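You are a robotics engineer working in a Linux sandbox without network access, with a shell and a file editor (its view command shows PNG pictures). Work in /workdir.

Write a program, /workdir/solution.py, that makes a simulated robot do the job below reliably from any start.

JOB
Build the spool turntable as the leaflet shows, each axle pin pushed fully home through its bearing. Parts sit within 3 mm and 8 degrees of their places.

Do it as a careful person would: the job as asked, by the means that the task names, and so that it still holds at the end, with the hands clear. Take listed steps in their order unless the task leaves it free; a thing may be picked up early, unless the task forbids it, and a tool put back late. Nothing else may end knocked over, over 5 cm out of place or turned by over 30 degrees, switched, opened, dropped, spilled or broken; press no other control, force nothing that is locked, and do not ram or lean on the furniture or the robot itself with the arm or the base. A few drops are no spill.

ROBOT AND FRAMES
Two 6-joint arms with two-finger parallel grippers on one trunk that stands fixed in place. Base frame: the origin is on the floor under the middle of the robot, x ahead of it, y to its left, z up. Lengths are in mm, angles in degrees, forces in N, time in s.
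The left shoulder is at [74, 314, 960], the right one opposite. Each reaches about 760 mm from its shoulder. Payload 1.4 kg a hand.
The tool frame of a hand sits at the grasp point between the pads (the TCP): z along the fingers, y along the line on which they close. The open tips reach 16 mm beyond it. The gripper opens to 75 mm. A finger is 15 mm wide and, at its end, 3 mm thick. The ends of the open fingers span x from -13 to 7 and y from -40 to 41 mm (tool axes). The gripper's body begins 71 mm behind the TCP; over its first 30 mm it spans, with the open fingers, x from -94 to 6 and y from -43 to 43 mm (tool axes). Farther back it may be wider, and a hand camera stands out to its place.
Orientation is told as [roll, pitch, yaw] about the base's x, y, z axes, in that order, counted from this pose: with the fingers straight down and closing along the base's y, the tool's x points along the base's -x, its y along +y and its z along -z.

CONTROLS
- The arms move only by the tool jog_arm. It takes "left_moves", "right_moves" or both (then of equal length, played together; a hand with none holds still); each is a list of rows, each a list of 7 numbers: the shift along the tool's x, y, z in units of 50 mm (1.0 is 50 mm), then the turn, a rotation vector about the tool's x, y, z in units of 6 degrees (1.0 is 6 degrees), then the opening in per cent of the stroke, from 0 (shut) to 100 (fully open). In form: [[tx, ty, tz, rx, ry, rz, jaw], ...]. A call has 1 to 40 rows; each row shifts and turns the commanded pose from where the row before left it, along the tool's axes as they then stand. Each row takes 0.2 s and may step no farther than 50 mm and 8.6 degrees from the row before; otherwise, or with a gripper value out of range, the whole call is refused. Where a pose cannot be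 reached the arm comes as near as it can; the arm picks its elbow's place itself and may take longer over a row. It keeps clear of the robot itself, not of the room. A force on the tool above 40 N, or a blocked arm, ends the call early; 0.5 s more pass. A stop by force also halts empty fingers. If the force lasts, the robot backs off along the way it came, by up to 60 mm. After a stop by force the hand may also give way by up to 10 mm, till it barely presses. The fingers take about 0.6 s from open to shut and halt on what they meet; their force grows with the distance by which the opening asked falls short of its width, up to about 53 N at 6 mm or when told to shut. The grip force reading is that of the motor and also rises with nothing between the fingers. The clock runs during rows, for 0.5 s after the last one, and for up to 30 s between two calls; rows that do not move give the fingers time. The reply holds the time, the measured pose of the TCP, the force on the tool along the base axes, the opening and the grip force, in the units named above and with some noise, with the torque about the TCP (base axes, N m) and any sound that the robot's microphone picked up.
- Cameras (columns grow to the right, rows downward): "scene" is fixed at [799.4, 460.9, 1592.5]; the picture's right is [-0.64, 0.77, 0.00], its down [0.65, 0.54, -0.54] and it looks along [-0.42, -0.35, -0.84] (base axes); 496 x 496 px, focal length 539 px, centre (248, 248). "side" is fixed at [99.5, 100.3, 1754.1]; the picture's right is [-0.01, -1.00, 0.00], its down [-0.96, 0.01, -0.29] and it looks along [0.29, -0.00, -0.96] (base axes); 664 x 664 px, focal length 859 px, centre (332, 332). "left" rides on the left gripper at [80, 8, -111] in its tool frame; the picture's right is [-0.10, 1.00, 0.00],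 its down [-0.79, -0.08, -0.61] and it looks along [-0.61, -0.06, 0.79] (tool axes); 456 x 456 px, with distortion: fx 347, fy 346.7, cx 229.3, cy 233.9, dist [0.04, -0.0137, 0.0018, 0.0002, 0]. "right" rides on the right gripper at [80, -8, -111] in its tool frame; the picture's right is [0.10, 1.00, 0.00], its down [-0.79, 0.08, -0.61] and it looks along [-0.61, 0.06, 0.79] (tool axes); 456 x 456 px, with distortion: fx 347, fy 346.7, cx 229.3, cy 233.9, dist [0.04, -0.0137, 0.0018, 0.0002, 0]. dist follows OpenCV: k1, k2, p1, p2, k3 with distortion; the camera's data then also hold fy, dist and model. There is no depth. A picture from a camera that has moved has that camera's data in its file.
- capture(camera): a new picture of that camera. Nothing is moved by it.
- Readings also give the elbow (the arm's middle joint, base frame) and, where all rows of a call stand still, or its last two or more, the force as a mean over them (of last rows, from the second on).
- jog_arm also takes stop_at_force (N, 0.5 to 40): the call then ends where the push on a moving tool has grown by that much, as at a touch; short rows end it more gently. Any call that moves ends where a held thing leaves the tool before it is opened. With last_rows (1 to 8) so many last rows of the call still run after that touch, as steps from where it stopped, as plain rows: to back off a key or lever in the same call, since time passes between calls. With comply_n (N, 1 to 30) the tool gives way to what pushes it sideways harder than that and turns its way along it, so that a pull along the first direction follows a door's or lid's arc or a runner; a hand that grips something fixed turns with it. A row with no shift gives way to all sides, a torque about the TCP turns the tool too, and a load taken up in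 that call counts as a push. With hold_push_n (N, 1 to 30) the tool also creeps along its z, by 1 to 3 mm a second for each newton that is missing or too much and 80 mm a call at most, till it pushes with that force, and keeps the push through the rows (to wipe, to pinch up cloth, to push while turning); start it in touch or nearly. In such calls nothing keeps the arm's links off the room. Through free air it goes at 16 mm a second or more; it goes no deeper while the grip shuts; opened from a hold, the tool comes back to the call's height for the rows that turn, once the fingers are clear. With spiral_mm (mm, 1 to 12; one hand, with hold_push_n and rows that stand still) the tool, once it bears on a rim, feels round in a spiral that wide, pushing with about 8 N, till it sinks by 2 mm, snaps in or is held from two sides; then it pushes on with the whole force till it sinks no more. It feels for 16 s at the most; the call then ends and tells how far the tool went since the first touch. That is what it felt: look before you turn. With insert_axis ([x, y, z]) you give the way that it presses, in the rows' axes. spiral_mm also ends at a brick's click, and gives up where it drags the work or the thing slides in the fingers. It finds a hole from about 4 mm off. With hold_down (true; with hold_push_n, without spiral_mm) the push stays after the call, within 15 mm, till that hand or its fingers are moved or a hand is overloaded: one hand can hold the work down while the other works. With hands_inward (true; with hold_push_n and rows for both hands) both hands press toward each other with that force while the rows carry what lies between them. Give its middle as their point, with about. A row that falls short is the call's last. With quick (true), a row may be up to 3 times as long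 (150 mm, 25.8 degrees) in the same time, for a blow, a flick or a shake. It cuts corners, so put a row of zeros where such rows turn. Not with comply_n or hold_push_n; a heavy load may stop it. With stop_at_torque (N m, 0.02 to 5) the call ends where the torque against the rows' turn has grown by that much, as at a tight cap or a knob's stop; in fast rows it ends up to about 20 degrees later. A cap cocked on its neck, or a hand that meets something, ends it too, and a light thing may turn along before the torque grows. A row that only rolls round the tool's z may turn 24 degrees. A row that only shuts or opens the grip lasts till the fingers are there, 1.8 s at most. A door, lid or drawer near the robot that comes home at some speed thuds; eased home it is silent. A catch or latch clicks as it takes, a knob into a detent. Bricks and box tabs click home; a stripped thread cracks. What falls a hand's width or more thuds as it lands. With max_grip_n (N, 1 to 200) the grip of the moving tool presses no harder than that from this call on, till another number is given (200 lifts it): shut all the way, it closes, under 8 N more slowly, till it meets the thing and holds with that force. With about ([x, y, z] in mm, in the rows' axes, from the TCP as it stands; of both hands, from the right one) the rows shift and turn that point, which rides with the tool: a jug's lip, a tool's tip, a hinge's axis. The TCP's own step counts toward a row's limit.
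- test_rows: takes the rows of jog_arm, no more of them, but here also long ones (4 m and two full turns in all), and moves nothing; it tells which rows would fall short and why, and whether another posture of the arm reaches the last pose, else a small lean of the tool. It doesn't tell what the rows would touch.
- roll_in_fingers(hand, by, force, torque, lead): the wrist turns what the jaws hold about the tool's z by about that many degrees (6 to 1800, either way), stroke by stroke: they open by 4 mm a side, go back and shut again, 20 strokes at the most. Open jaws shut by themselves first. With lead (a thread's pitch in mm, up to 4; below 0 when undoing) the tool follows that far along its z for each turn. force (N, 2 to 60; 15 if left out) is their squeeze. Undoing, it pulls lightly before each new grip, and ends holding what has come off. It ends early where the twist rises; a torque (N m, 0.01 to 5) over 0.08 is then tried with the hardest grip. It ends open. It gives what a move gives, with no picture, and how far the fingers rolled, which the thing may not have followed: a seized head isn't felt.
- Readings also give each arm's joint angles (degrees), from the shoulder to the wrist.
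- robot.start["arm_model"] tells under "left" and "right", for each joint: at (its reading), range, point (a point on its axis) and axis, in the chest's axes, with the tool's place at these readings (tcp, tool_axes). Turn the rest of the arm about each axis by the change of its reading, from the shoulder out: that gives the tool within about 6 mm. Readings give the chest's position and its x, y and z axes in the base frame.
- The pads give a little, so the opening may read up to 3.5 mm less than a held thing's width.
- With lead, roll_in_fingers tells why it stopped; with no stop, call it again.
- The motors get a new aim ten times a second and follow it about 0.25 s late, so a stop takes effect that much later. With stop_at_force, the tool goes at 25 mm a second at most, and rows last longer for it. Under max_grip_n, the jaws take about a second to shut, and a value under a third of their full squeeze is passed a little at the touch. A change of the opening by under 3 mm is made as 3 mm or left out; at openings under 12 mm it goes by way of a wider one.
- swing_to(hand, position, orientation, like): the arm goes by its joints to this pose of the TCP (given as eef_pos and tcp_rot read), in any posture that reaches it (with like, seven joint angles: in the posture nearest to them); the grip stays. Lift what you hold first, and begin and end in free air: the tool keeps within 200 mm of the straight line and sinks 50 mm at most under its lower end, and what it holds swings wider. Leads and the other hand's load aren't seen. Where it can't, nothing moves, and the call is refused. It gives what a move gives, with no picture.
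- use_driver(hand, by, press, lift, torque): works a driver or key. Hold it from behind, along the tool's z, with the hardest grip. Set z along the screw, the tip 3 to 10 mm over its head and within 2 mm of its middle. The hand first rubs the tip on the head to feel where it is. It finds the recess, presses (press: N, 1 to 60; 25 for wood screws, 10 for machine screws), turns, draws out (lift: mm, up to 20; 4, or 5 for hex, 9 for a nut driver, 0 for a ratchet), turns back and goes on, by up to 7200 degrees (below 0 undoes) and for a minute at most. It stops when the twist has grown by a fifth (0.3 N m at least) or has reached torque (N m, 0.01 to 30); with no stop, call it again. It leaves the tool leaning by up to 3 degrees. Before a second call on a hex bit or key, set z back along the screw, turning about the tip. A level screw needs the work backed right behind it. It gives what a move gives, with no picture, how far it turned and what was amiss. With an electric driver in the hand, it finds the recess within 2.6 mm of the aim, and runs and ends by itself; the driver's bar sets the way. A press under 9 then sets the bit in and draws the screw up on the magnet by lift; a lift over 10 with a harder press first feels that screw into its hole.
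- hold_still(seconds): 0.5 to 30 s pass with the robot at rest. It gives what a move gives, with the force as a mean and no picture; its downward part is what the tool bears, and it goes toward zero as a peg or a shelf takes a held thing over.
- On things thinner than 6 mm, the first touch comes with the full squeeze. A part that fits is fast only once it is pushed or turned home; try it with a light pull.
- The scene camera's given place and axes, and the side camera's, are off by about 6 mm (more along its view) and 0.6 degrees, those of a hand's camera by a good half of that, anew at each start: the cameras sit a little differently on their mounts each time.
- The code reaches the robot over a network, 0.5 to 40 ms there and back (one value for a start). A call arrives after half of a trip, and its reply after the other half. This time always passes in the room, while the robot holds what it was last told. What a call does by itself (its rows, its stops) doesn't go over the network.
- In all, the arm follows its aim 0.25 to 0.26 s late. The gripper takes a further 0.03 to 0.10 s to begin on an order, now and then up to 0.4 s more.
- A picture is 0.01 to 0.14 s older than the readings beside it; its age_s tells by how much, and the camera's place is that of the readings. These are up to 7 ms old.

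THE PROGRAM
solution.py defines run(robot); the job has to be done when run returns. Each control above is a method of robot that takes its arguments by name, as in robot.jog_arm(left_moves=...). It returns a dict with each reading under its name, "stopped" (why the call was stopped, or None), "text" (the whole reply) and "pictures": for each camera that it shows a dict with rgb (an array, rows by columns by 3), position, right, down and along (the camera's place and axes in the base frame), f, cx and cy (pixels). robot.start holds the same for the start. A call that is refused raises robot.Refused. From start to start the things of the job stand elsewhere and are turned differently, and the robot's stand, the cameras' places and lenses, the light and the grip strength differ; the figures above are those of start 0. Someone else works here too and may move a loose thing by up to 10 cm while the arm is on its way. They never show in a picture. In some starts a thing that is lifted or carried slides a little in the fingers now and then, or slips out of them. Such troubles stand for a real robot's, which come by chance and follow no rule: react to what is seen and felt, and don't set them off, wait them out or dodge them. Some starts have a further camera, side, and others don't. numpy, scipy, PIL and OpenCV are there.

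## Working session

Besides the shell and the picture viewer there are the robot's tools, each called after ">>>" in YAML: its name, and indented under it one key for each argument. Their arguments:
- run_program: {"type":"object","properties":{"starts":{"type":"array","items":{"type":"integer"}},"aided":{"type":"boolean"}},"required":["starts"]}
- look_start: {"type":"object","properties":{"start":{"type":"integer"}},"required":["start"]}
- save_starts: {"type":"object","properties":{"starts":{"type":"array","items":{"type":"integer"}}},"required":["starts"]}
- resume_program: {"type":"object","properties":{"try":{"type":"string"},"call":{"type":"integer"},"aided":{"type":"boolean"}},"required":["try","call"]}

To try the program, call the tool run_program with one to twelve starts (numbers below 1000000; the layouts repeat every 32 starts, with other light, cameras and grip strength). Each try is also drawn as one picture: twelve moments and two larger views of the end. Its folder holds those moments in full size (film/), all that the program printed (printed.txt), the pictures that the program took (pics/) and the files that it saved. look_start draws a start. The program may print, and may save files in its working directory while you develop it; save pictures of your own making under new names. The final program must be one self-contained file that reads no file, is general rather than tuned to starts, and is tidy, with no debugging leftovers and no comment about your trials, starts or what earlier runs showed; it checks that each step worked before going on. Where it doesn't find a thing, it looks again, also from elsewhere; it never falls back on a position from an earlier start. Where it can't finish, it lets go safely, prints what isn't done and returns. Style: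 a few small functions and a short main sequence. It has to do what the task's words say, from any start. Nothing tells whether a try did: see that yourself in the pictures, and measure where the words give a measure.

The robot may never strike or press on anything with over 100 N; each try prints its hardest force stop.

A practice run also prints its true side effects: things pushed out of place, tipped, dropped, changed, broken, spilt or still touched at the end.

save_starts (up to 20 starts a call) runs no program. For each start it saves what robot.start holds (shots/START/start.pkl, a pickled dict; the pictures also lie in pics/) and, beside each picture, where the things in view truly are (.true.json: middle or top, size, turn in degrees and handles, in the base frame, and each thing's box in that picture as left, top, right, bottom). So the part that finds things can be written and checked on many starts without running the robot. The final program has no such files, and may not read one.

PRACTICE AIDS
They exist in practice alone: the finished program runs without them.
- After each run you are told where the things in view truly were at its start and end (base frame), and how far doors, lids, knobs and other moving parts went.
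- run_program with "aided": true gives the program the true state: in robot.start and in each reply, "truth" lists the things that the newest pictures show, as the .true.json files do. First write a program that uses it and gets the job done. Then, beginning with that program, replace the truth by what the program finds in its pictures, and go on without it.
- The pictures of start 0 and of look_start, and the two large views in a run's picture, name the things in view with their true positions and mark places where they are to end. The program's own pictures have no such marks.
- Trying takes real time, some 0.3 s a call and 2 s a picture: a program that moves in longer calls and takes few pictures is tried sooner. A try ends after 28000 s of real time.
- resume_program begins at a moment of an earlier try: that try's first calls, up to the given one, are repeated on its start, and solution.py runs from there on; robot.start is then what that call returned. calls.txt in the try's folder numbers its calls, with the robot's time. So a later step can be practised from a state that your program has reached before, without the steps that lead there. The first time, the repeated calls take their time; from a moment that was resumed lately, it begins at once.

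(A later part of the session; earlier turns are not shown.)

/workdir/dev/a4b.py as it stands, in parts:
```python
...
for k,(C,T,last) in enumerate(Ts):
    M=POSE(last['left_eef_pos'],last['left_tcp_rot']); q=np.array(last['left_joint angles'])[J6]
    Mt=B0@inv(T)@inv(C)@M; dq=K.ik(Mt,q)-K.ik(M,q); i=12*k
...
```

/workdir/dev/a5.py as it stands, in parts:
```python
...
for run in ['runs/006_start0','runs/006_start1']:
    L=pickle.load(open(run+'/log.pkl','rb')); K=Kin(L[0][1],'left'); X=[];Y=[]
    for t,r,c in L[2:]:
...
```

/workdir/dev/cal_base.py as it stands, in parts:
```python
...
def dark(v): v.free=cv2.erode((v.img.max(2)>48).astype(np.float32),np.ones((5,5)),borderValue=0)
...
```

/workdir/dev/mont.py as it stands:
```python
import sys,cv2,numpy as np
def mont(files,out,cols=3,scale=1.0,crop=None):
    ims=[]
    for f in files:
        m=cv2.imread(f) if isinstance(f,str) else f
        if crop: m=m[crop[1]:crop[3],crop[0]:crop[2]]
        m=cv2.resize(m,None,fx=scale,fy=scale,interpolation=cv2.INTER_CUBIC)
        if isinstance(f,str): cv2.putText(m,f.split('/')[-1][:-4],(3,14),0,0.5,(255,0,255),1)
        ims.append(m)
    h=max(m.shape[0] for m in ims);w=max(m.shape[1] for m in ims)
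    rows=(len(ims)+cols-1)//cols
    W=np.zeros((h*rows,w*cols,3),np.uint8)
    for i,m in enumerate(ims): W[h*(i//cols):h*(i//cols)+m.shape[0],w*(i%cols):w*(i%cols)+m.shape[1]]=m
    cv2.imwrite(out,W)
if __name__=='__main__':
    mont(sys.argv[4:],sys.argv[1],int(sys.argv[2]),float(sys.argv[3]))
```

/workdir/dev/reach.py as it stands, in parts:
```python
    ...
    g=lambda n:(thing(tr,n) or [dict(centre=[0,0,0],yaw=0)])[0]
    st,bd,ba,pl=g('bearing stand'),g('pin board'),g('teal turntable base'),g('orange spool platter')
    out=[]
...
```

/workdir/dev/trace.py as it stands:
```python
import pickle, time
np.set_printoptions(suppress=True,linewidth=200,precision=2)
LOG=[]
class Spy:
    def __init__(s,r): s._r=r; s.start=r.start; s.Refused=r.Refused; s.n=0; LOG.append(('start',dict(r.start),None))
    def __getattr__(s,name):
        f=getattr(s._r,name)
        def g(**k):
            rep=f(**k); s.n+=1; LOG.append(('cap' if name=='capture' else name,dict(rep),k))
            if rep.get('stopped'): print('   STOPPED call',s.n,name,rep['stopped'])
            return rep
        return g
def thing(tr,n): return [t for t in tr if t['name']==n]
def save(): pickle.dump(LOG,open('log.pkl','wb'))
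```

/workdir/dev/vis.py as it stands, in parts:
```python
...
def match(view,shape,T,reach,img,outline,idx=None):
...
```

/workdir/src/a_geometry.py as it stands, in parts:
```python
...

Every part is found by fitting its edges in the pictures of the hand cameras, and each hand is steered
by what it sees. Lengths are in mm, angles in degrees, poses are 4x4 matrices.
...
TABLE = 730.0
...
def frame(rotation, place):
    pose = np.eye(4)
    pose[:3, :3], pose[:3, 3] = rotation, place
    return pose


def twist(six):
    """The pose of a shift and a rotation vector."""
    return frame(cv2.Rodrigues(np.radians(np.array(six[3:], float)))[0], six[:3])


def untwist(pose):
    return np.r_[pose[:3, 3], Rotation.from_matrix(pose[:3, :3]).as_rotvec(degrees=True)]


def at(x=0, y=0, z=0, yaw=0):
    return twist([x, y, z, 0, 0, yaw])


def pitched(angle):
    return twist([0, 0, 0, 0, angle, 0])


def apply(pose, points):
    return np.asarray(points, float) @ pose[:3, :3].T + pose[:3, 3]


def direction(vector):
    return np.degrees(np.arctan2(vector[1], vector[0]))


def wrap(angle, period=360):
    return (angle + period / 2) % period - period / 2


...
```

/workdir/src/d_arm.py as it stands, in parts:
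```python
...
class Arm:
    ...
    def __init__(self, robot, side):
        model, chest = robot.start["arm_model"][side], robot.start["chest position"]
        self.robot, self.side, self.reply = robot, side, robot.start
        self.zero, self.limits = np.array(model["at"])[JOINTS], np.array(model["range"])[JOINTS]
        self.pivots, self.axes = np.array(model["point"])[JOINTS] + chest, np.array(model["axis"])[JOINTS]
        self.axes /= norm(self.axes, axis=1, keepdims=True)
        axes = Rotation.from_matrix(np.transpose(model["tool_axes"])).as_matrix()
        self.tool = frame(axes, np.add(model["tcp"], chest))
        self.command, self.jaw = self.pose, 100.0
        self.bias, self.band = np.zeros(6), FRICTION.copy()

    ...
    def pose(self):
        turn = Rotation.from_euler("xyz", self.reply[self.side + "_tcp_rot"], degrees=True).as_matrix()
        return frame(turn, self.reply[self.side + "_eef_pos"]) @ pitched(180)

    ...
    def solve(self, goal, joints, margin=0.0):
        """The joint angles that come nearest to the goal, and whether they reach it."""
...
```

View /workdir/pics/m1.png

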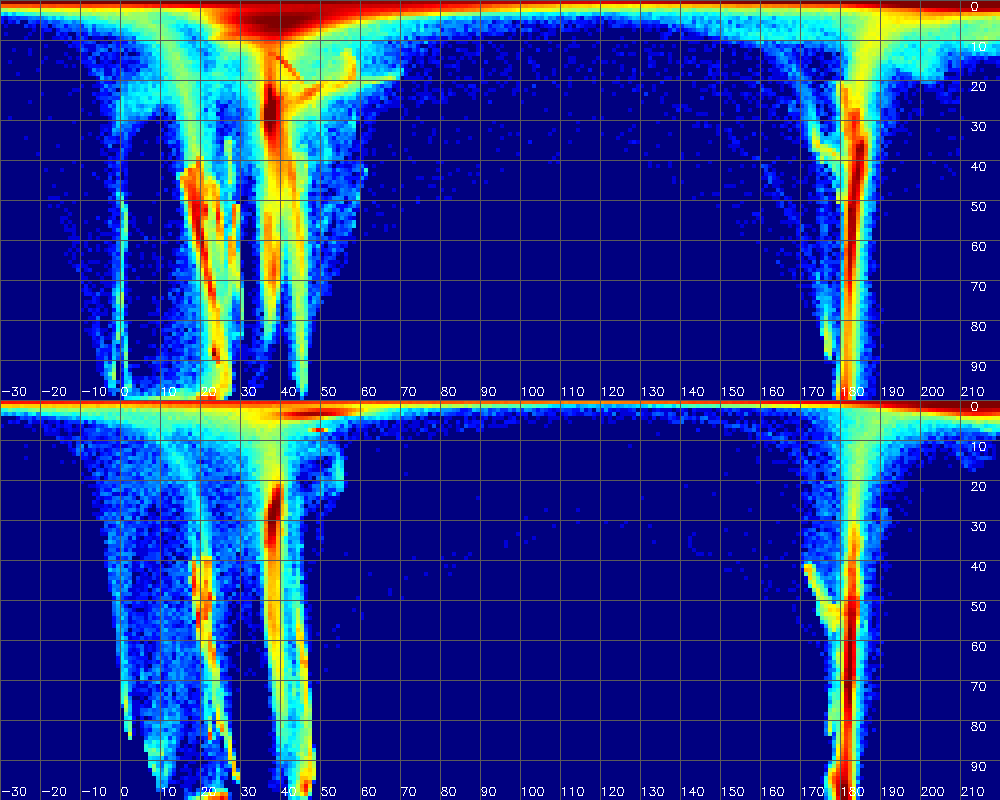

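```bash
cd /workdir && cat > src/b_shapes.py <<'EOF'
# ---------------------------------------------------------------- shapes of the parts

def box(xs, ys, zs):
    return np.array(list(product(xs, ys, zs)), float)


def lathe(profile, corners=32):
    """Points of a body of revolution about z, from (radius, height) pairs."""
    turn = np.arange(corners) * 2 * np.pi / corners
    return np.vstack([np.c_[r * np.cos(turn), r * np.sin(turn), np.full(corners, z)] for r, z in profile])


def ring(pose, radius):
    """A circle that shows on a face looking along the pose's z."""
    return apply(pose, lathe([(radius, 0.01)], 24)), pose[:3, 2]


class Shape:
    """The edges of a union of convex bodies, sampled about every `gap` mm."""

    def __init__(self, name, colour, hulls, rings=(), gap=1.0, symmetry=360):
        self.name, self.colour, self.hulls, self.symmetry = name, colour, hulls, symmetry
        self.radius = max(norm(hull[:, :2], axis=1).max() for hull in hulls)
        self.faces, edges = [], []
        for corners in hulls:
            hull = ConvexHull(corners)
            normals = hull.equations[:, :3]
            self.faces.append(np.unique(hull.equations.round(5), axis=0))
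            edges += [(*corners[np.delete(hull.simplices[f], k)], normals[f], normals[g])
                      for (f, k), g in np.ndenumerate(hull.neighbors) if g > f and normals[f] @ normals[g] < 0.99995]
        for points, normal in rings:
            edges += [(a, b, normal, normal / 2) for a, b in zip(points, np.roll(points, 1, axis=0))]
        samples = []
        for a, b, one, other in edges:
            count = max(1, round(norm(b - a) / gap))
            samples += [(a + (b - a) * (i + 0.5) / count, (b - a) / norm(b - a), one, other) for i in range(count)]
        self.points, self.tangents, self.one, self.other = np.array(samples).transpose(1, 0, 2)

    def visible(self, eye, outline=False):
        """Indices of the edge points seen from `eye`, or of those on the outline alone."""
        rays = self.points - eye
        one, other = (self.one * rays).sum(1) < 0, (self.other * rays).sum(1) < 0
        sharp = (self.one * self.other).sum(1) < 0.9
        index = np.flatnonzero((one != other) | (one & sharp & (not outline)))
        for faces in self.faces:
            slope = rays[index] @ faces[:, :3].T + 1e-9
            hit = -(faces[:, :3] @ eye + faces[:, 3] + 0.05) / slope
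            enter, leave = np.where(slope < 0, hit, 0).max(1), np.where(slope > 0, hit, np.inf).min(1)
            index = index[(enter >= leave) | ((enter > 1) & (not outline))]
        return index


def base_shape():
    hulls = [lathe([(60, 0), (60, 4), (59, 5)], 96), lathe([(12, 5), (6, 23)]), lathe([(6, 23), (6, 28)]),
             lathe([(3.9, 28), (3.9, 36), (2.9, 37)], 24)]
    rings = []
    for fork in FORKS:
        for side in (-1, 1):
            wall = [(10 + (side < 0), -12), (10 + (side < 0), 7), (5, 7), (4, 6), (4, -12)]
            hulls += [apply(fork, [(side * x, y, z) for x, z in wall for y in (-8, 8)]),
                      apply(fork, box((-4, 4), (side * 10.5, side * 13), (-12, -5.35)))]
        rings += [ring(fork @ at(x) @ pitched(90 * side), radius)
                  for x, side, radius in ((10, 1, 5.2), (4, -1, 4.2), (-4, 1, 5.2), (-11, -1, 4.2))]
    return Shape("base", "teal", hulls, rings, symmetry=120)


def stand_shape():
    rails = [apply(slot, box((side * 4.3, side * 8.2), (-13, 13), (-12, -5))) for slot in SLOTS for side in (-1, 1)]
    pedestal = apply(PEDESTAL, lathe([(6, -13.5), (6, -3.5)]))
    return Shape("bearing stand", "wood", [box((-90, 90), (-25, 25), (0, 8)), *rails, pedestal], gap=1.5)


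def pin_hulls(pose):
    """A pin lies along x, with the middle of its head at the origin."""
    shank = apply(pitched(90), lathe([(3.8, 7), (3.8, 27), (2.6, 28.1)], 24))
    return [apply(pose, box(*[(-6.9, 6.9)] * 3)), apply(pose, shank)]


def bearing_shape():
    rings = [ring(pitched(turn) @ at(z=3.5), radius) for turn in (0, 180) for radius in (9.3, 6.1, 4)]
    return Shape("bearing", "red", [lathe([(10.9, -3.4), (10.9, 3.4)], 48)], rings, symmetry=1)


@lru_cache
def finger_shape(width):
    tip = [(6.25, 0.1, 14.3), (6.25, 2.8, 14.3), (-5.8, -0.2, 13), (-5.8, 2.8, 13), (6.6, 7.5, -13),
           (6.6, 1.5, -13), (-40, 1.2, -26), (-40, 4, -26)]
    root = [(6.6, 7.5, -13), (6.6, 2, -13), (6.9, 22.6, -50), (6.9, 3, -50), (-30, 3, -45), (-20, 3, -20)]
    return Shape("fingers", "dark", [np.add(part, (0, width / 2, 0)) * (1, side, 1)
                                     for part in (tip, root) for side in (-1, 1)])


# Where the small parts sit in the frames of the large ones, whose origins lie on the table.
FORKS = [at(yaw=turn) @ at(46, 0, 17) for turn in (0, 120, 240)]
POST = at(z=31.5)
SLOTS = [at(x, 0, 20) for x in (24, -22, -68)]
PEDESTAL = at(68, 0, 21.5)
PIN_RESTS = [at(x, -10, 15, 90) for x in (46, 0, -46)]
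UPRIGHT = pitched(90)

BASE, STAND, BEARING = base_shape(), stand_shape(), bearing_shape()
BOARD = Shape("pin board", "wood", [box((-70, 70), (-28, 28), (0, 8)), box((-70, 70), (8.3, 16.2), (8, 11))], gap=1.5)
PIN = Shape("pin", "yellow", pin_hulls(at()), gap=0.7)
PLATTER = Shape("platter", "orange", [lathe([(70, 0), (70, 4)], 96), lathe([(25, 4), (25, 27), (21, 33)], 48)],
                [ring(at(z=33), 11.2)], symmetry=1)


EOF
cat > src/c_vision.py <<'EOF'
# ---------------------------------------------------------------- pictures

COLOURS = {"teal": (160, 200, 0.17), "orange": (10, 32, 0.3), "wood": (30, 75, 0.11),
           "yellow": (42, 65, 0.38), "red": (-25, 12, 0.2)}    # hue from, hue to, least saturation


def sample(image, pixels):
    pixels = pixels.astype(np.float32)
    return cv2.remap(image, pixels[..., 0], pixels[..., 1], cv2.INTER_LINEAR)


class View:
    """A hand camera's picture, with the camera's pose in the frame in which poses are wanted."""

    def __init__(self, picture, pose):
        self.pose = pose
        self.lens = np.array([[picture["f"], 0, picture["cx"]], [0, picture["fy"], picture["cy"]], [0, 0, 1]])
        self.distortion = np.array(picture["dist"], float)
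        self.image = cv2.GaussianBlur(picture["rgb"].astype(np.float32), (0, 0), 0.6)
        self.free = np.ones(self.image.shape[:2], np.float32)
        smooth = cv2.GaussianBlur(self.image, (0, 0), 0.8)
        value = smooth.max(2)
        greys = smooth[(value > 50) & (value < 240) & (smooth.min(2) > 0.75 * value)]
        white = np.median(greys / greys.mean(1, keepdims=True), axis=0) if len(greys) > 500 else 1
        self.hue, self.saturation, value = cv2.split(cv2.cvtColor(smooth / white, cv2.COLOR_RGB2HSV))
        self.dark = value < 0.2 * np.percentile(value, 95)

    def mask(self, colour):
        if colour == "dark":
            return self.dark.astype(np.float32)
        low, high, least = COLOURS[colour]
        return (((self.hue - low) % 360 < high - low) & (self.saturation > least) & ~self.dark).astype(np.float32)

    def project(self, pose, points):
        x, y, z = apply(inv(self.pose) @ pose, points).T
        x, y = x / np.maximum(z, 1), y / np.maximum(z, 1)
        k1, k2, p1, p2, k3 = self.distortion
        r2 = np.minimum(x * x + y * y, 1.5)
        gain = 1 + r2 * (k1 + r2 * (k2 + r2 * k3)) + 2 * (p1 * y + p2 * x)
        return np.c_[x * gain + p2 * r2, y * gain + p1 * r2] * self.lens.diagonal()[:2] + self.lens[:2, 2]

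    def hide(self, shape, pose):
        """Leaves out of all fits what this shape covers."""
        for hull in shape.hulls:
            outline = cv2.convexHull(self.project(pose, hull).clip(-2000, 2000).round().astype(np.int32))
            cv2.fillConvexPoly(self.free, outline, 0)
            cv2.polylines(self.free, [outline], True, 0, 3)

    def edges(self, shape, pose, reach, image, outline):
        """Model points, the picture edges nearest to them, the edges' normals and their weights."""
        index = shape.visible(apply(inv(pose), self.pose[:3, 3]), outline)
        index = index[sample(self.free, self.project(pose, shape.points)[None])[0, index] > 0.99]
        if len(index) < 12:
            return None
        points, pixels = shape.points[index], self.project(pose, shape.points[index])
        along = self.project(pose, points + 0.1 * shape.tangents[index]) - pixels
        normals = along[:, ::-1] * (1, -1) / (norm(along, axis=1, keepdims=True) + 1e-9)
        offsets = np.arange(-reach - 1.5, reach + 1.6, 0.5)
        lines = pixels[:, None] + normals[:, None] * offsets[:, None]
        profiles, free = sample(image, lines).reshape(*lines.shape[:2], -1), sample(self.free, lines) > 0.99
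        slope = norm(profiles[:, 2:] - profiles[:, :-2], axis=2) * (free[:, 2:] & free[:, :-2])
        a, b, c, offsets = slope[:, :-2], slope[:, 1:-1], slope[:, 2:], offsets[2:-2]
        peaks = b * ((b >= a) & (b > c) & (a > 0) & (c > 0)) * np.exp(-1.5 * (offsets / reach) ** 2)
        best = np.arange(len(index)), peaks.argmax(1)
        a, b, c = a[best], b[best], c[best]
        weights = np.clip((b - 3) / 12, 0, 1) * (peaks[best] > 0)
        offset = (offsets[best[1]] + 0.25 * (a - c) / np.minimum(a - 2 * b + c, -1e-6)) * (weights > 0)
        return points, pixels + normals * offset[:, None], normals, weights

    def fit(self, shape, guess, spread, reaches=(5, 4, 3, 2, 1.5), outline=False):
        """Draws the shape onto the picture's edges; gives its pose and the share of its edges that match."""
        image = 100 * cv2.GaussianBlur(self.mask(shape.colour), (0, 0), 1) if outline else self.image
        pose, prior = guess, np.diag(1 / np.square(spread))
        for reach in reaches:
            found = self.edges(shape, pose, reach, image, outline)
            if found is None:
                return pose, 0.0
            points, targets, normals, weights = found
            for _ in range(4):
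                misses = ((targets - self.project(pose, points)) * normals).sum(1)
                trust = 0.3 * weights / (1 + (misses / (0.3 * reach)) ** 2) / max(1, reach / 2) ** 2
                seen = inv(self.pose) @ pose
                spots = apply(seen, points)
                shifts = np.c_[normals, -(normals * spots[:, :2]).sum(1) / spots[:, 2]] @ seen[:3, :3]
                shifts *= self.lens[0, 0] / spots[:, 2:]
                slopes = np.c_[shifts, np.radians(np.cross(points, shifts))]
                pull = slopes.T @ (trust * misses) - prior @ untwist(inv(guess) @ pose)
                pose = pose @ twist(np.linalg.solve(slopes.T @ (slopes * trust[:, None]) + prior, pull))
        return pose, float(np.mean(weights * (abs(misses) < 0.8)) * min(1, len(points) / (3 * shape.radius)))

    def search(self, shape, guess, reach, turns=(0,)):
        """Slides the shape's silhouette over the plane of the guess to where it covers its colour best."""
        cell, eye = shape.radius / 45, apply(inv(guess), self.pose[:3, 3])
        half, size = 75, 75 + int(reach / cell)
        grid = (np.indices((2 * size + 1,) * 2).T - size) * cell
        pixels = self.project(guess, np.c_[grid.reshape(-1, 2), np.zeros(grid.size // 2)]).reshape(grid.shape)
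        colour, free = sample(self.mask(shape.colour) * self.free, pixels), sample(self.free * ~self.dark, pixels)
        best = -np.inf, guess
        for turn in turns:
            inside = np.zeros((2 * half + 1,) * 2, np.float32)
            for hull in shape.hulls:
                rays = apply(at(yaw=turn), hull) - eye
                shadow = (eye[:2] - rays[:, :2] * eye[2] / rays[:, 2:]) / cell + half
                cv2.fillConvexPoly(inside, cv2.convexHull(shadow.clip(-999, 999).round().astype(np.int32)), 1)
            around = cv2.dilate(inside, np.ones((13, 13))) - inside
            score = (cv2.matchTemplate(colour, 2 * inside - around, cv2.TM_CCORR)
                     - cv2.matchTemplate(free, inside, cv2.TM_CCORR)) / inside.sum()
            _, top, _, place = cv2.minMaxLoc(score)
            if top > best[0]:
                best = top, guess @ at(*(np.array(place) - size + half) * cell, 0, turn)
        return best


def track(view, shape, guess, reach=40):
    """The pose of a large part that lies within `reach` mm of the guess, and how well it fits."""
    spread = (10, 10, 10, 3, 3, 5 if shape.symmetry > 1 else 0.01)
    coarse = view.fit(shape, view.search(shape, guess, reach)[1], spread, (14, 10, 7, 5, 3), outline=True)[0]
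    return max((view.fit(shape, pose, spread) for pose in (guess, coarse)), key=lambda result: result[1])


def discover(view, shape, table):
    """The pose of a large part anywhere in the picture, however turned, and how well it fits."""
    score, pose = view.search(shape, table, 400, range(0, 180 if shape.colour == "wood" else 1, 6))
    if score < 0.45:
        return pose, 0.0
    pose = view.fit(shape, view.search(shape, pose, 20)[1], (8, 8, 10, 2, 2, 5), (8, 6, 4, 3), outline=True)[0]
    turns = range(0, shape.symmetry, 180 if shape.colour == "wood" else 5)
    pose = max((view.fit(shape, pose @ at(yaw=turn), (2, 2, 3, 1, 1, 2), (3, 2)) for turn in turns),
               key=lambda result: result[1])[0]
    return view.fit(shape, pose, (10, 10, 10, 3, 3, 5))


def camera_mount(pictures, tool, width):
    """The camera's pose in the tool, from where its own fingers stand in the pictures."""
    picture = dict(pictures[0], rgb=np.mean([each["rgb"] for each in pictures], axis=0))
    axes = Rotation.from_matrix(np.c_[picture["right"], picture["down"], picture["along"]]).as_matrix()
    view = View(picture, inv(tool) @ frame(axes, picture["position"]))
    view.free[345:] = 0
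    fingers, spread = finger_shape(round(width)), (4, 4, 4, 0.15, 0.15, 0.15)
    view.mask = lambda colour: np.log(view.image.max(2) + 10)
    fits = [view.fit(fingers, at(*start), spread, (9, 7, 5, 3, 2, 1.5), outline=True)
            for start in product((-5, 0, 5), (-4, 0, 4), (0,))]
    pose, quality = max(fits, key=lambda result: result[1])
    return inv(pose) @ view.pose


EOF
cat > dev/dv.py <<'EOF'
# offline helpers
import sys,glob,pickle,json,time
sys.path.insert(0,'dev')
for f in sorted(glob.glob('src/[a-d]_*.py')): exec(open(f).read())
from mont import mont
np.set_printoptions(suppress=True,linewidth=200,precision=2)
def toolpose(rep,h): return frame(Rotation.from_euler('xyz',rep[h+'_tcp_rot'],degrees=True).as_matrix(),rep[h+'_eef_pos'])@pitched(180)
def campose(p): return frame(Rotation.from_matrix(np.c_[p['right'],p['down'],p['along']]).as_matrix(),p['position'])
def pics(run):
    out=[]
    for e in pickle.load(open(run+'/log.pkl','rb')):
        if 'left_eef_pos' in e[1]: last=e[1]
        if e[0]=='cap':
            for c,p in e[1]['pictures'].items(): out.append((c,p,e[1].get('truth'),last))
    return out
def overlay(view,items,scale=2,crop=None,outline=False,gamma=0.75,text=None,rgb=None):
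    m=(255*((view.image if rgb is None else rgb)[...,::-1].clip(0,255)/255.)**gamma).astype(np.uint8); x0=y0=0
    if crop is not None: x0,y0,x1,y1=[int(max(0,c)) for c in crop]; m=m[y0:y1,x0:x1]
    m=cv2.resize(m,None,fx=scale,fy=scale,interpolation=cv2.INTER_CUBIC)
    for shape,T in items:
        i=shape.visible(apply(inv(T),view.pose[:3,3]),outline)
        if not len(i): continue
        px=view.project(T,shape.points[i]); fr=sample(view.free,px[None])[0]
        for u,f in zip((px-[x0,y0]+.5)*scale-.5,fr):
            if abs(u).max()<5000 and f>.99: cv2.circle(m,(int(u[0]*16),int(u[1]*16)),8,(255,0,255),-1,cv2.LINE_AA,4)
    if text: cv2.putText(m,text,(3,m.shape[0]-6),0,.5,(0,255,0),1)
    return m
def thing(tr,n): return [t for t in tr if t['name']==n]
NAMES={'base':'teal turntable base','bearing stand':'bearing stand','pin board':'pin board','platter':'orange spool platter'}
EOF
cat > dev/t1.py <<'EOF'
exec(open('dev/dv.py').read())
ims=[]
for run in sorted(glob.glob('runs/011*')):
    A=pics(run); M={}
    for h in ('left','right'):
        B=[a for a in A if a[0]==h]; T=toolpose(B[0][3],h); t=time.time()
        M[h]=camera_mount([a[1] for a in B],T,75); one=[camera_mount([a[1]],toolpose(a[3],h),75) for a in B]
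        print(run,h,M[h][:3,3],'single',np.array([o[:3,3]-M[h][:3,3] for o in one]).round(1).tolist())
        v=View(B[0][1],M[h]); ims.append(overlay(v,[(finger_shape(75),np.eye(4))],1.3,(70,150,400,370),True,.5))
    for c,p,tr,last in A:
        T=toolpose(last,c); v=View(p,T@M[c]); v.hide(finger_shape(75),T); v.free[365:]=0; s=''
        d=v.pose[:3,:3]@[0,-.3,1]; table=at(*(v.pose[:3,3]+d*(TABLE-v.pose[2,3])/d[2]))
        for S in (BASE,STAND,BOARD,PLATTER):
            P,q=discover(v,S,table); t=thing(tr,NAMES[S.name])
            if q>0: s+=f' | {S.name[-5:]} q{q:.2f} '+(f"{(P[:3,3]-[*t[0]['centre'][:2],730]).round().astype(int)} {wrap(direction(P[:3,0])-t[0]['yaw']+(150 if S is BASE else 0),S.symmetry):.0f}" if t else 'NOT IN TRUTH')
        print('   ',c[0],s)
mont(ims,'pics/m1.png',4)
EOF
time python3 dev/t1.py
```

```text
runs/011_start15 left [  77.1     7.15 -106.69] single [[-0.0, 0.0, 0.1], [0.0, -0.1, -0.1], [0.1, -0.1, 0.0]]
runs/011_start15 right [  75.61   -5.81 -102.68] single [[0.1, -0.0, -0.1], [0.1, -0.0, -0.1]]
    l  | base q0.69 [21  5  9] 2 | stand q0.74 [10  7 13] 2 | board q0.66 [13  4  8] 2
    l  | base q0.70 [18 -1  7] 2 | stand q0.64 [9 0 9] 2 | board q0.57 [12 -3  3] 2 | atter q0.32 [371 438   3] 0
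    l  | base q0.73 [12 -7 12] 2 | board q0.54 [ 3 -9  8] 3 | atter q0.80 [21 -8 14] 0
    r  | base q0.76 [ -4  -6 -10] 2 | atter q0.84 [ 4 -5 -4] 0
    r  | base q0.73 [ 6 -5  1] 2 | stand q0.71 [ -8 -12   1] 1 | board q0.83 [ 1 -8 -6] 2 | atter q0.81 [13 -5  6] -0
runs/011_start19 left [  80.53    6.94 -109.35] single [[-0.0, 0.0, 0.1], [-0.1, 0.1, 0.0], [0.1, 0.0, -0.3]]
runs/011_start19 right [  82.81   -7.44 -109.09] single [[0.1, -0.0, -0.2], [-0.1, -0.0, -0.1]]
    l  | base q0.73 [-7  3 -2] -4 | stand q0.69 [ 0 -8  1] -3 | board q0.56 [225 -73  -7] 161 | atter q0.45 [348 510  17] -0
    l  | base q0.29 [555  40   8] -10 | stand q0.68 [4 0 1] -3 | board q0.29 [ 557 -498   -4] -120 | atter q0.21 [341 356 -17] 0
    l  | stand q0.11 [ 349 -380  -10] -164 | board q0.20 [ 557 -446   -6] -11 | atter q0.82 [-10  -2   1] 0
    r  | atter q0.93 [ 7 -2  0] -0
    r  | stand q0.04 [ 419 -443   -3] -98 | board q0.03 [ 638 -531   -4] -112
runs/011_start2 left [  79.25    8.15 -111.24] single [[0.0, 0.0, -0.0], [-0.1, 0.3, 0.0], [0.1, 0.2, -0.2]]
runs/011_start2 right [  83.13   -4.83 -110.07] single [[0.1, -0.0, -0.1], [-0.1, 0.1, -0.0]]
    l  | base q0.74 [-3 -2 -1] -0 | stand q0.74 [-2 -2 -2] -1 | board q0.74 [ 0 -2 -2] -0 | atter q0.52 [263 493  22] -0
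    l  | base q0.31 [508  81  11] 56 | stand q0.74 [ 0  0 -1] -0 | board q0.41 [121  31 -14] -36 | atter q0.17 [290 331 -27] -0
    l  | base q0.73 [ 0 -1 -1] 0 | atter q0.83 [ 1 -3 -2] 0
    r  | base q0.73 [-10   5   0] -0 | board q0.28 [ 462 -590    9] -142 | atter q0.80 [-8  5 -9] 0
    r  | base q0.72 [-11  -2  -1] -0 | stand q0.73 [-11  -2  -1] -0 | board q0.58 [107  -4 -12] -35 | atter q0.78 [-10  -2  -7] 0
runs/011_start21 left [  86.18    7.88 -114.32] single [[-0.0, -0.0, 0.1], [-0.0, 0.2, 0.3], [0.1, 0.2, -0.3]]
runs/011_start21 right [  84.64   -7.11 -115.22] single [[0.0, -0.0, 0.0], [-0.1, -0.1, 0.0]]
    l  | base q0.75 [-2  7 -8] -0 | stand q0.72 [-4  6 -5] -1 | board q0.77 [ 0  7 -4] -1 | atter q0.15 [324 338  -1] 0
    l  | base q0.73 [ 0  7 -5] -0 | stand q0.78 [ 0  6 -3] -0 | board q0.72 [0 6 0] -1 | atter q0.44 [327 521  24] 0
    l  | base q0.74 [4 6 1] -0 | stand q0.76 [0 3 7] -178 | board q0.58 [209 -79  -9] 154 | atter q0.81 [ 4  3 -6] 0
    r  | base q0.78 [  3 -10  -7] -2 | stand q0.68 NOT IN TRUTH | board q0.66 [ 191 -123   -3] -29 | atter q0.81 [ -6 -10  -8] 0
    r  | base q0.76 [-2 -8 -3] -3 | stand q0.77 [ -1 -16  -3] -3 | board q0.72 [ 4 -9  2] -2 | atter q0.12 [339 371  -7] 0
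runs/011_start22 left [  78.59    5.42 -107.49] single [[-0.1, -0.0, 0.1], [0.1, 0.0, 0.0], [0.0, -0.2, -0.0]]
runs/011_start22 right [  84.02  -10.09 -111.75] single [[0.0, 0.0, 0.0], [0.0, 0.1, -0.2]]
    l  | base q0.78 [2 2 0] 3 | stand q0.83 [-16   9 -17] 4 | board q0.75 [-10  -1  -7] 4 | atter q0.50 [224 511  27] 0
    l  | stand q0.77 [-16   0 -14] 3 | board q0.75 [-11 -10  -2] 4 | atter q0.47 [212 502  35] 0
    l  | base q0.76 [-15   8  -9] 3 | stand q0.57 [-192  -53   13] -5 | board q0.81 [-26   6 -12] 4 | atter q0.85 [ 3  7 -9] 0
    r  | base q0.80 [-4  0 -1] 1 | atter q0.86 [5 2 0] -0
    r  | base q0.73 [3 2 3] 1 | stand q0.47 [-168  -72   28] 172 | board q0.69 [-1  2  0] 2 | atter q0.15 [312 397 -14] 0
runs/011_start26 left [  82.56    9.81 -114.97] single [[-0.0, -0.0, 0.0], [0.2, -0.1, -0.1], [0.2, -0.1, -0.3]]
runs/011_start26 right [  81.83   -4.63 -109.5 ] single [[0.0, -0.0, -0.0], [0.2, 0.0, 0.0]]
    l  | base q0.70 [-9  4 -9] -1 | stand q0.74 [-7  2 -7] -1 | board q0.71 [-6  3 -3] -0 | atter q0.11 [276 352   0] -0
    l  | base q0.67 [-7  5 -6] -1 | stand q0.68 [-5  3 -4] -0 | board q0.52 [129  -6  -8] 176 | atter q0.10 [284 369 -11] -0
    l  | base q0.69 [-1  7 -3] -0 | atter q0.76 [-3  5 -8] 0
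    r  | base q0.77 [5 6 8] 2 | atter q0.85 [15  8 12] -0
    r  | base q0.75 [10 15 12] 2 | stand q0.60 [16 26  3] 0 | board q0.55 [147  28   1] 178 | atter q0.83 [19 16 10] -0
runs/011_start28 left [  79.11    8.24 -113.38] single [[0.0, 0.0, 0.0], [-0.0, -0.3, 0.2], [0.0, -0.2, 0.0]]
runs/011_start28 right [  79.44   -6.1  -111.61] single [[0.1, 0.0, -0.1], [-0.0, -0.0, 0.1]]
    l  | base q0.71 [15 -8 16] 1 | stand q0.69 [20 -8  8] -179 | board q0.68 [13 -9 10] 0
    l  | stand q0.68 [ 12 -10  11] 1 | board q0.64 [ 12 -10   5] -0 | atter q0.35 [378 499  10] -0
    l  | base q0.72 [  6 -19  17] 0 | stand q0.77 [  3 -20  11] 0 | board q0.70 [  6 -20   5] -0 | atter q0.79 [ 10 -23  23] 0
    r  | base q0.78 [-12  -8 -12] -0 | atter q0.82 [-14  -8  -9] 0
    r  | base q0.74 [-10 -14  -7] -1 | stand q0.33 [-138  -28   17] 34 | board q0.77 [ -5 -13  -9] -1 | atter q0.68 [301 514  16] 0
runs/011_start4 left [  88.27   12.73 -114.12] single [[-0.1, -0.0, 0.3], [-0.0, 0.1, 0.2], [0.1, 0.2, -0.5]]
runs/011_start4 right [  77.73  -10.07 -106.67] single [[0.1, -0.0, -0.1], [-0.1, -0.1, -0.2]]
    l  | base q0.71 [  3 -11  11] -3 | stand q0.71 [ 11 -17  16] -2 | board q0.70 [ 13 -13  11] -3
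    l  | stand q0.73 [ 13 -12  12] -3 | board q0.59 [15 -8  5] -3 | atter q0.32 [366 398  12] -0
    l  | base q0.69 [  7 -21  13] -2 | stand q0.73 [ 13 -27  11] -3 | board q0.60 [  6 -24  18] -2 | atter q0.26 [367 422   2] 0
    r  | base q0.64 [ 8 -2  0] -1 | atter q0.73 [ 8 -4  0] -0
    r  | base q0.61 [7 5 2] -2 | stand q0.52 [-80  71 -10] 161 | board q0.80 [12  4  5] -2 | atter q0.10 [372 331 -22] -0
real	1m1.424s
user	1m35.527s
sys	0m1.788s
```

View /workdir/pics/m1.png

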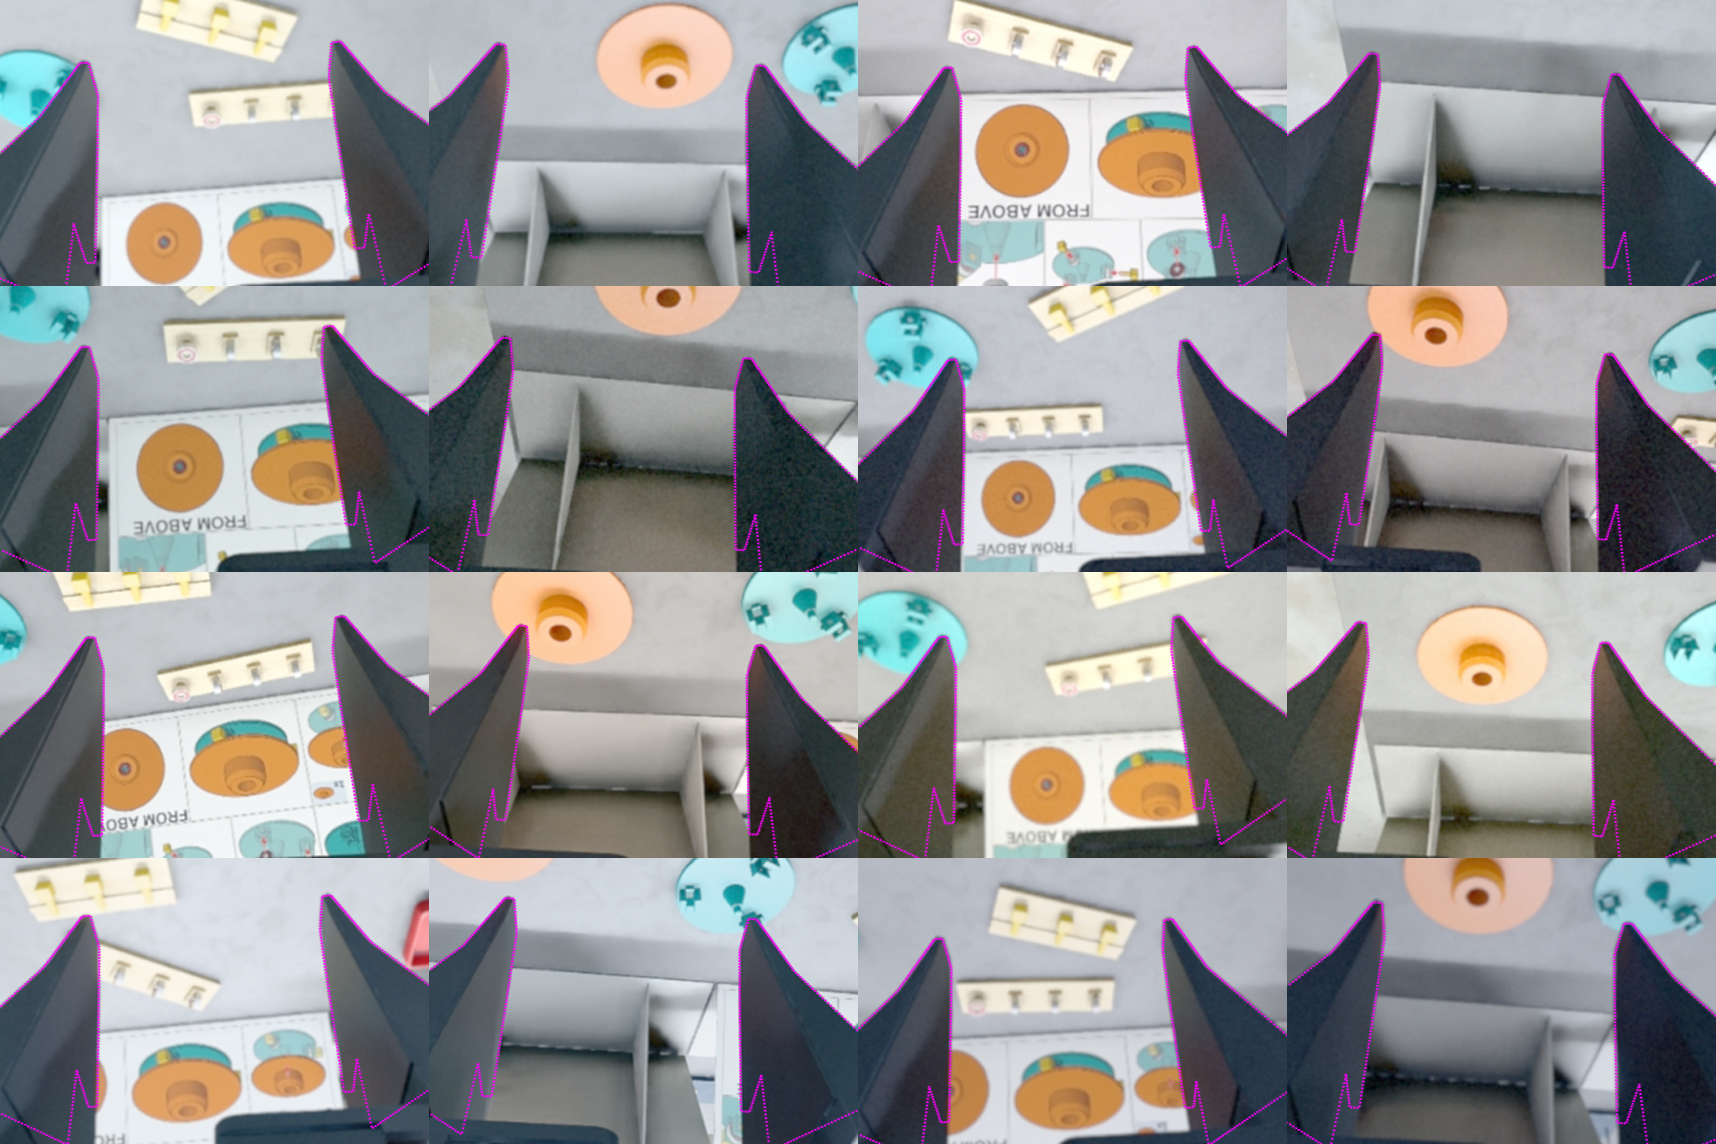

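```bash
cd /workdir
python3 - <<'EOF'
import re
s=open('/workdir/src/c_vision.py').read()
a=s.index('def discover'); b=s.index('def camera_mount')
s=s[:a]+'''def discover(view, shape, table):
    """The pose of a large part that stands anywhere in plain view, however turned, or None."""
    score, pose = view.search(shape, table, 400, range(0, 180 if shape.colour == "wood" else 1, 6))
    if score < 0.5:
        return None
    pose = view.fit(shape, view.search(shape, pose, 20)[1], (8, 8, 10, 2, 2, 5), (8, 6, 4, 3), outline=True)[0]
    turns = [pose @ at(yaw=turn) for turn in range(0, shape.symmetry, 180 if shape.colour == "wood" else 5)]
    fits = [view.fit(shape, turned, (2, 2, 3, 1, 1, 2), (3, 2)) for turned in turns]
    if shape is STAND:
        pose = max(turns, key=lambda turned: view.share("red", turned @ PEDESTAL, lathe([(7, 3.5), (8.5, 3.5)])))
    else:
        pose = max(fits, key=lambda result: result[1])[0]
    pose, quality = view.fit(shape, pose, (10, 10, 10, 3, 3, 5))
    score = view.search(shape, pose, 3)[0]
    DBG.append((score, quality, [round(view.share("red", turned @ PEDESTAL, lathe([(7, 3.5), (8.5, 3.5)])),2) for turned in turns] if shape is STAND else ''))
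    return pose


'''+s[b:]
s=s.replace('''    def project(self''','''    def share(self, colour, pose, points):
        """The share of these points that show the colour."""
        return float(sample(self.mask(colour), self.project(pose, points)[None]).mean())

    def project(self''')
s=s.replace("view.free[345:] = 0","view.free[300:] = 0")
open('/workdir/src/c_vision.py','w').write(s)
EOF
cat > dev/t1.py <<'EOF'
exec(open('dev/dv.py').read())
DBG=[]; R={}
for run in sorted(glob.glob('runs/011*')):
    A=pics(run); M={}
    for h in ('left','right'):
        B=[a for a in A if a[0]==h]; M[h]=camera_mount([B[0][1]],toolpose(B[0][3],h),75)
    for c,p,tr,last in A:
        T=toolpose(last,c); v=View(p,T@M[c]); v.hide(finger_shape(75),T); v.free[365:]=0; s=''
        d=v.pose[:3,:3]@[0,-.3,1]; table=at(*(v.pose[:3,3]+d*(TABLE-v.pose[2,3])/d[2]))
        for S in (BASE,STAND,BOARD,PLATTER):
            P=discover(v,S,table); t=thing(tr,NAMES[S.name])
            if P is None: continue
            ok=t and norm(P[:2,3]-t[0]['centre'][:2])<40; ang=t and abs(wrap(direction(P[:3,0])-t[0]['yaw']+(150 if S is BASE else 0),S.symmetry if S is not BOARD else 360))
            R.setdefault((S.name,bool(ok)),[]).append(f"{DBG[-1][0]:.2f}/{DBG[-1][1]:.2f}{DBG[-1][2]}"+('!ANG' if ok and ang>6 else '')+('' if ok else f'@{P[0,3]:.0f}'))
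for k in sorted(R): print(k,' '.join(sorted(R[k])))
EOF
time python3 dev/t1.py
```

```text
('base', False) 0.60/0.31@956 0.63/0.29@889
('base', True) 0.52/0.73 0.56/0.69 0.61/0.70 0.71/0.71 0.77/0.70 0.84/0.75 0.88/0.73 0.90/0.78 0.91/0.78 0.93/0.72 0.94/0.64 0.96/0.69 0.96/0.76 0.96/0.79 0.97/0.61 0.97/0.68 0.97/0.68 0.97/0.70 0.97/0.72 0.97/0.72 0.97/0.72 0.97/0.73 0.97/0.73 0.97/0.73 0.97/0.74 0.97/0.75 0.97/0.75 0.97/0.76 0.97/0.76 0.97/0.77 0.97/0.80 0.98/0.73
('bearing stand', False) 0.46/0.37[0.0, 0.0]@444 0.49/0.11[0.0, 0.0]@858 0.55/0.28[0.0, 0.0]@524 0.56/0.53[0.0, 0.0]@465 0.59/0.81[0.0, 0.14]@667 0.61/0.51[0.0, 0.0]@430 0.78/0.04[0.0, 0.0]@926
('bearing stand', True) 0.55/0.81[0.02, 0.42] 0.59/0.73[0.0, 0.77] 0.63/0.70[0.0, 0.0]!ANG 0.63/0.71[0.0, 0.67] 0.63/0.74[0.0, 0.43] 0.66/0.77[0.0, 0.08] 0.67/0.60[0.0, 0.33] 0.67/0.74[0.0, 0.4] 0.68/0.77[0.0, 0.0]!ANG 0.74/0.72[0.0, 0.4] 0.75/0.74[0.0, 0.78] 0.77/0.65[0.0, 0.88] 0.78/0.67[0.0, 0.84] 0.79/0.74[0.0, 0.94] 0.80/0.68[0.0, 0.65] 0.80/0.71[0.0, 0.49] 0.81/0.68[0.0, 0.75] 0.81/0.73[0.0, 0.6] 0.82/0.68[0.0, 0.91] 0.82/0.76[0.0, 0.79] 0.82/0.79[0.0, 0.73] 0.83/0.72[0.0, 0.19] 0.84/0.83[0.0, 0.56]
('pin board', False) 0.54/0.65@668 0.58/0.20@857 0.66/0.55@612 0.75/0.41@535 0.76/0.56@525 0.77/0.30@857 0.78/0.54@593 0.81/0.03@938 0.86/0.58@686
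('pin board', True) 0.56/0.54 0.73/0.73 0.74/0.59 0.76/0.74 0.86/0.72 0.86/0.81 0.87/0.57 0.91/0.70 0.94/0.68 0.94/0.83 0.95/0.76 0.95/0.80 0.96/0.59 0.96/0.66 0.96/0.70 0.96/0.72 0.97/0.64 0.97/0.68 0.97/0.74 0.97/0.75 0.97/0.76
('platter', False) 0.59/0.12@868 0.60/0.15@853 0.61/0.11@849 0.70/0.12@858 0.70/0.14@837 0.71/0.11@854 0.75/0.44@857 0.76/0.24@863 0.77/0.51@750 0.79/0.17@775 0.81/0.35@854 0.82/0.32@861 0.82/0.32@926 0.83/0.44@717 0.84/0.68@775 0.85/0.21@711 0.87/0.48@741 0.91/0.49@752
('platter', True) 0.62/0.76 0.66/0.79 0.66/0.82 0.69/0.78 0.69/0.80 0.70/0.82 0.74/0.86 0.85/0.83 0.88/0.93 0.93/0.83 0.93/0.86 0.95/0.85 0.96/0.82 0.97/0.73 0.97/0.80 0.97/0.81 0.97/0.84 0.98/0.80
real	0m52.757s
user	1m26.869s
sys	0m1.814s
```

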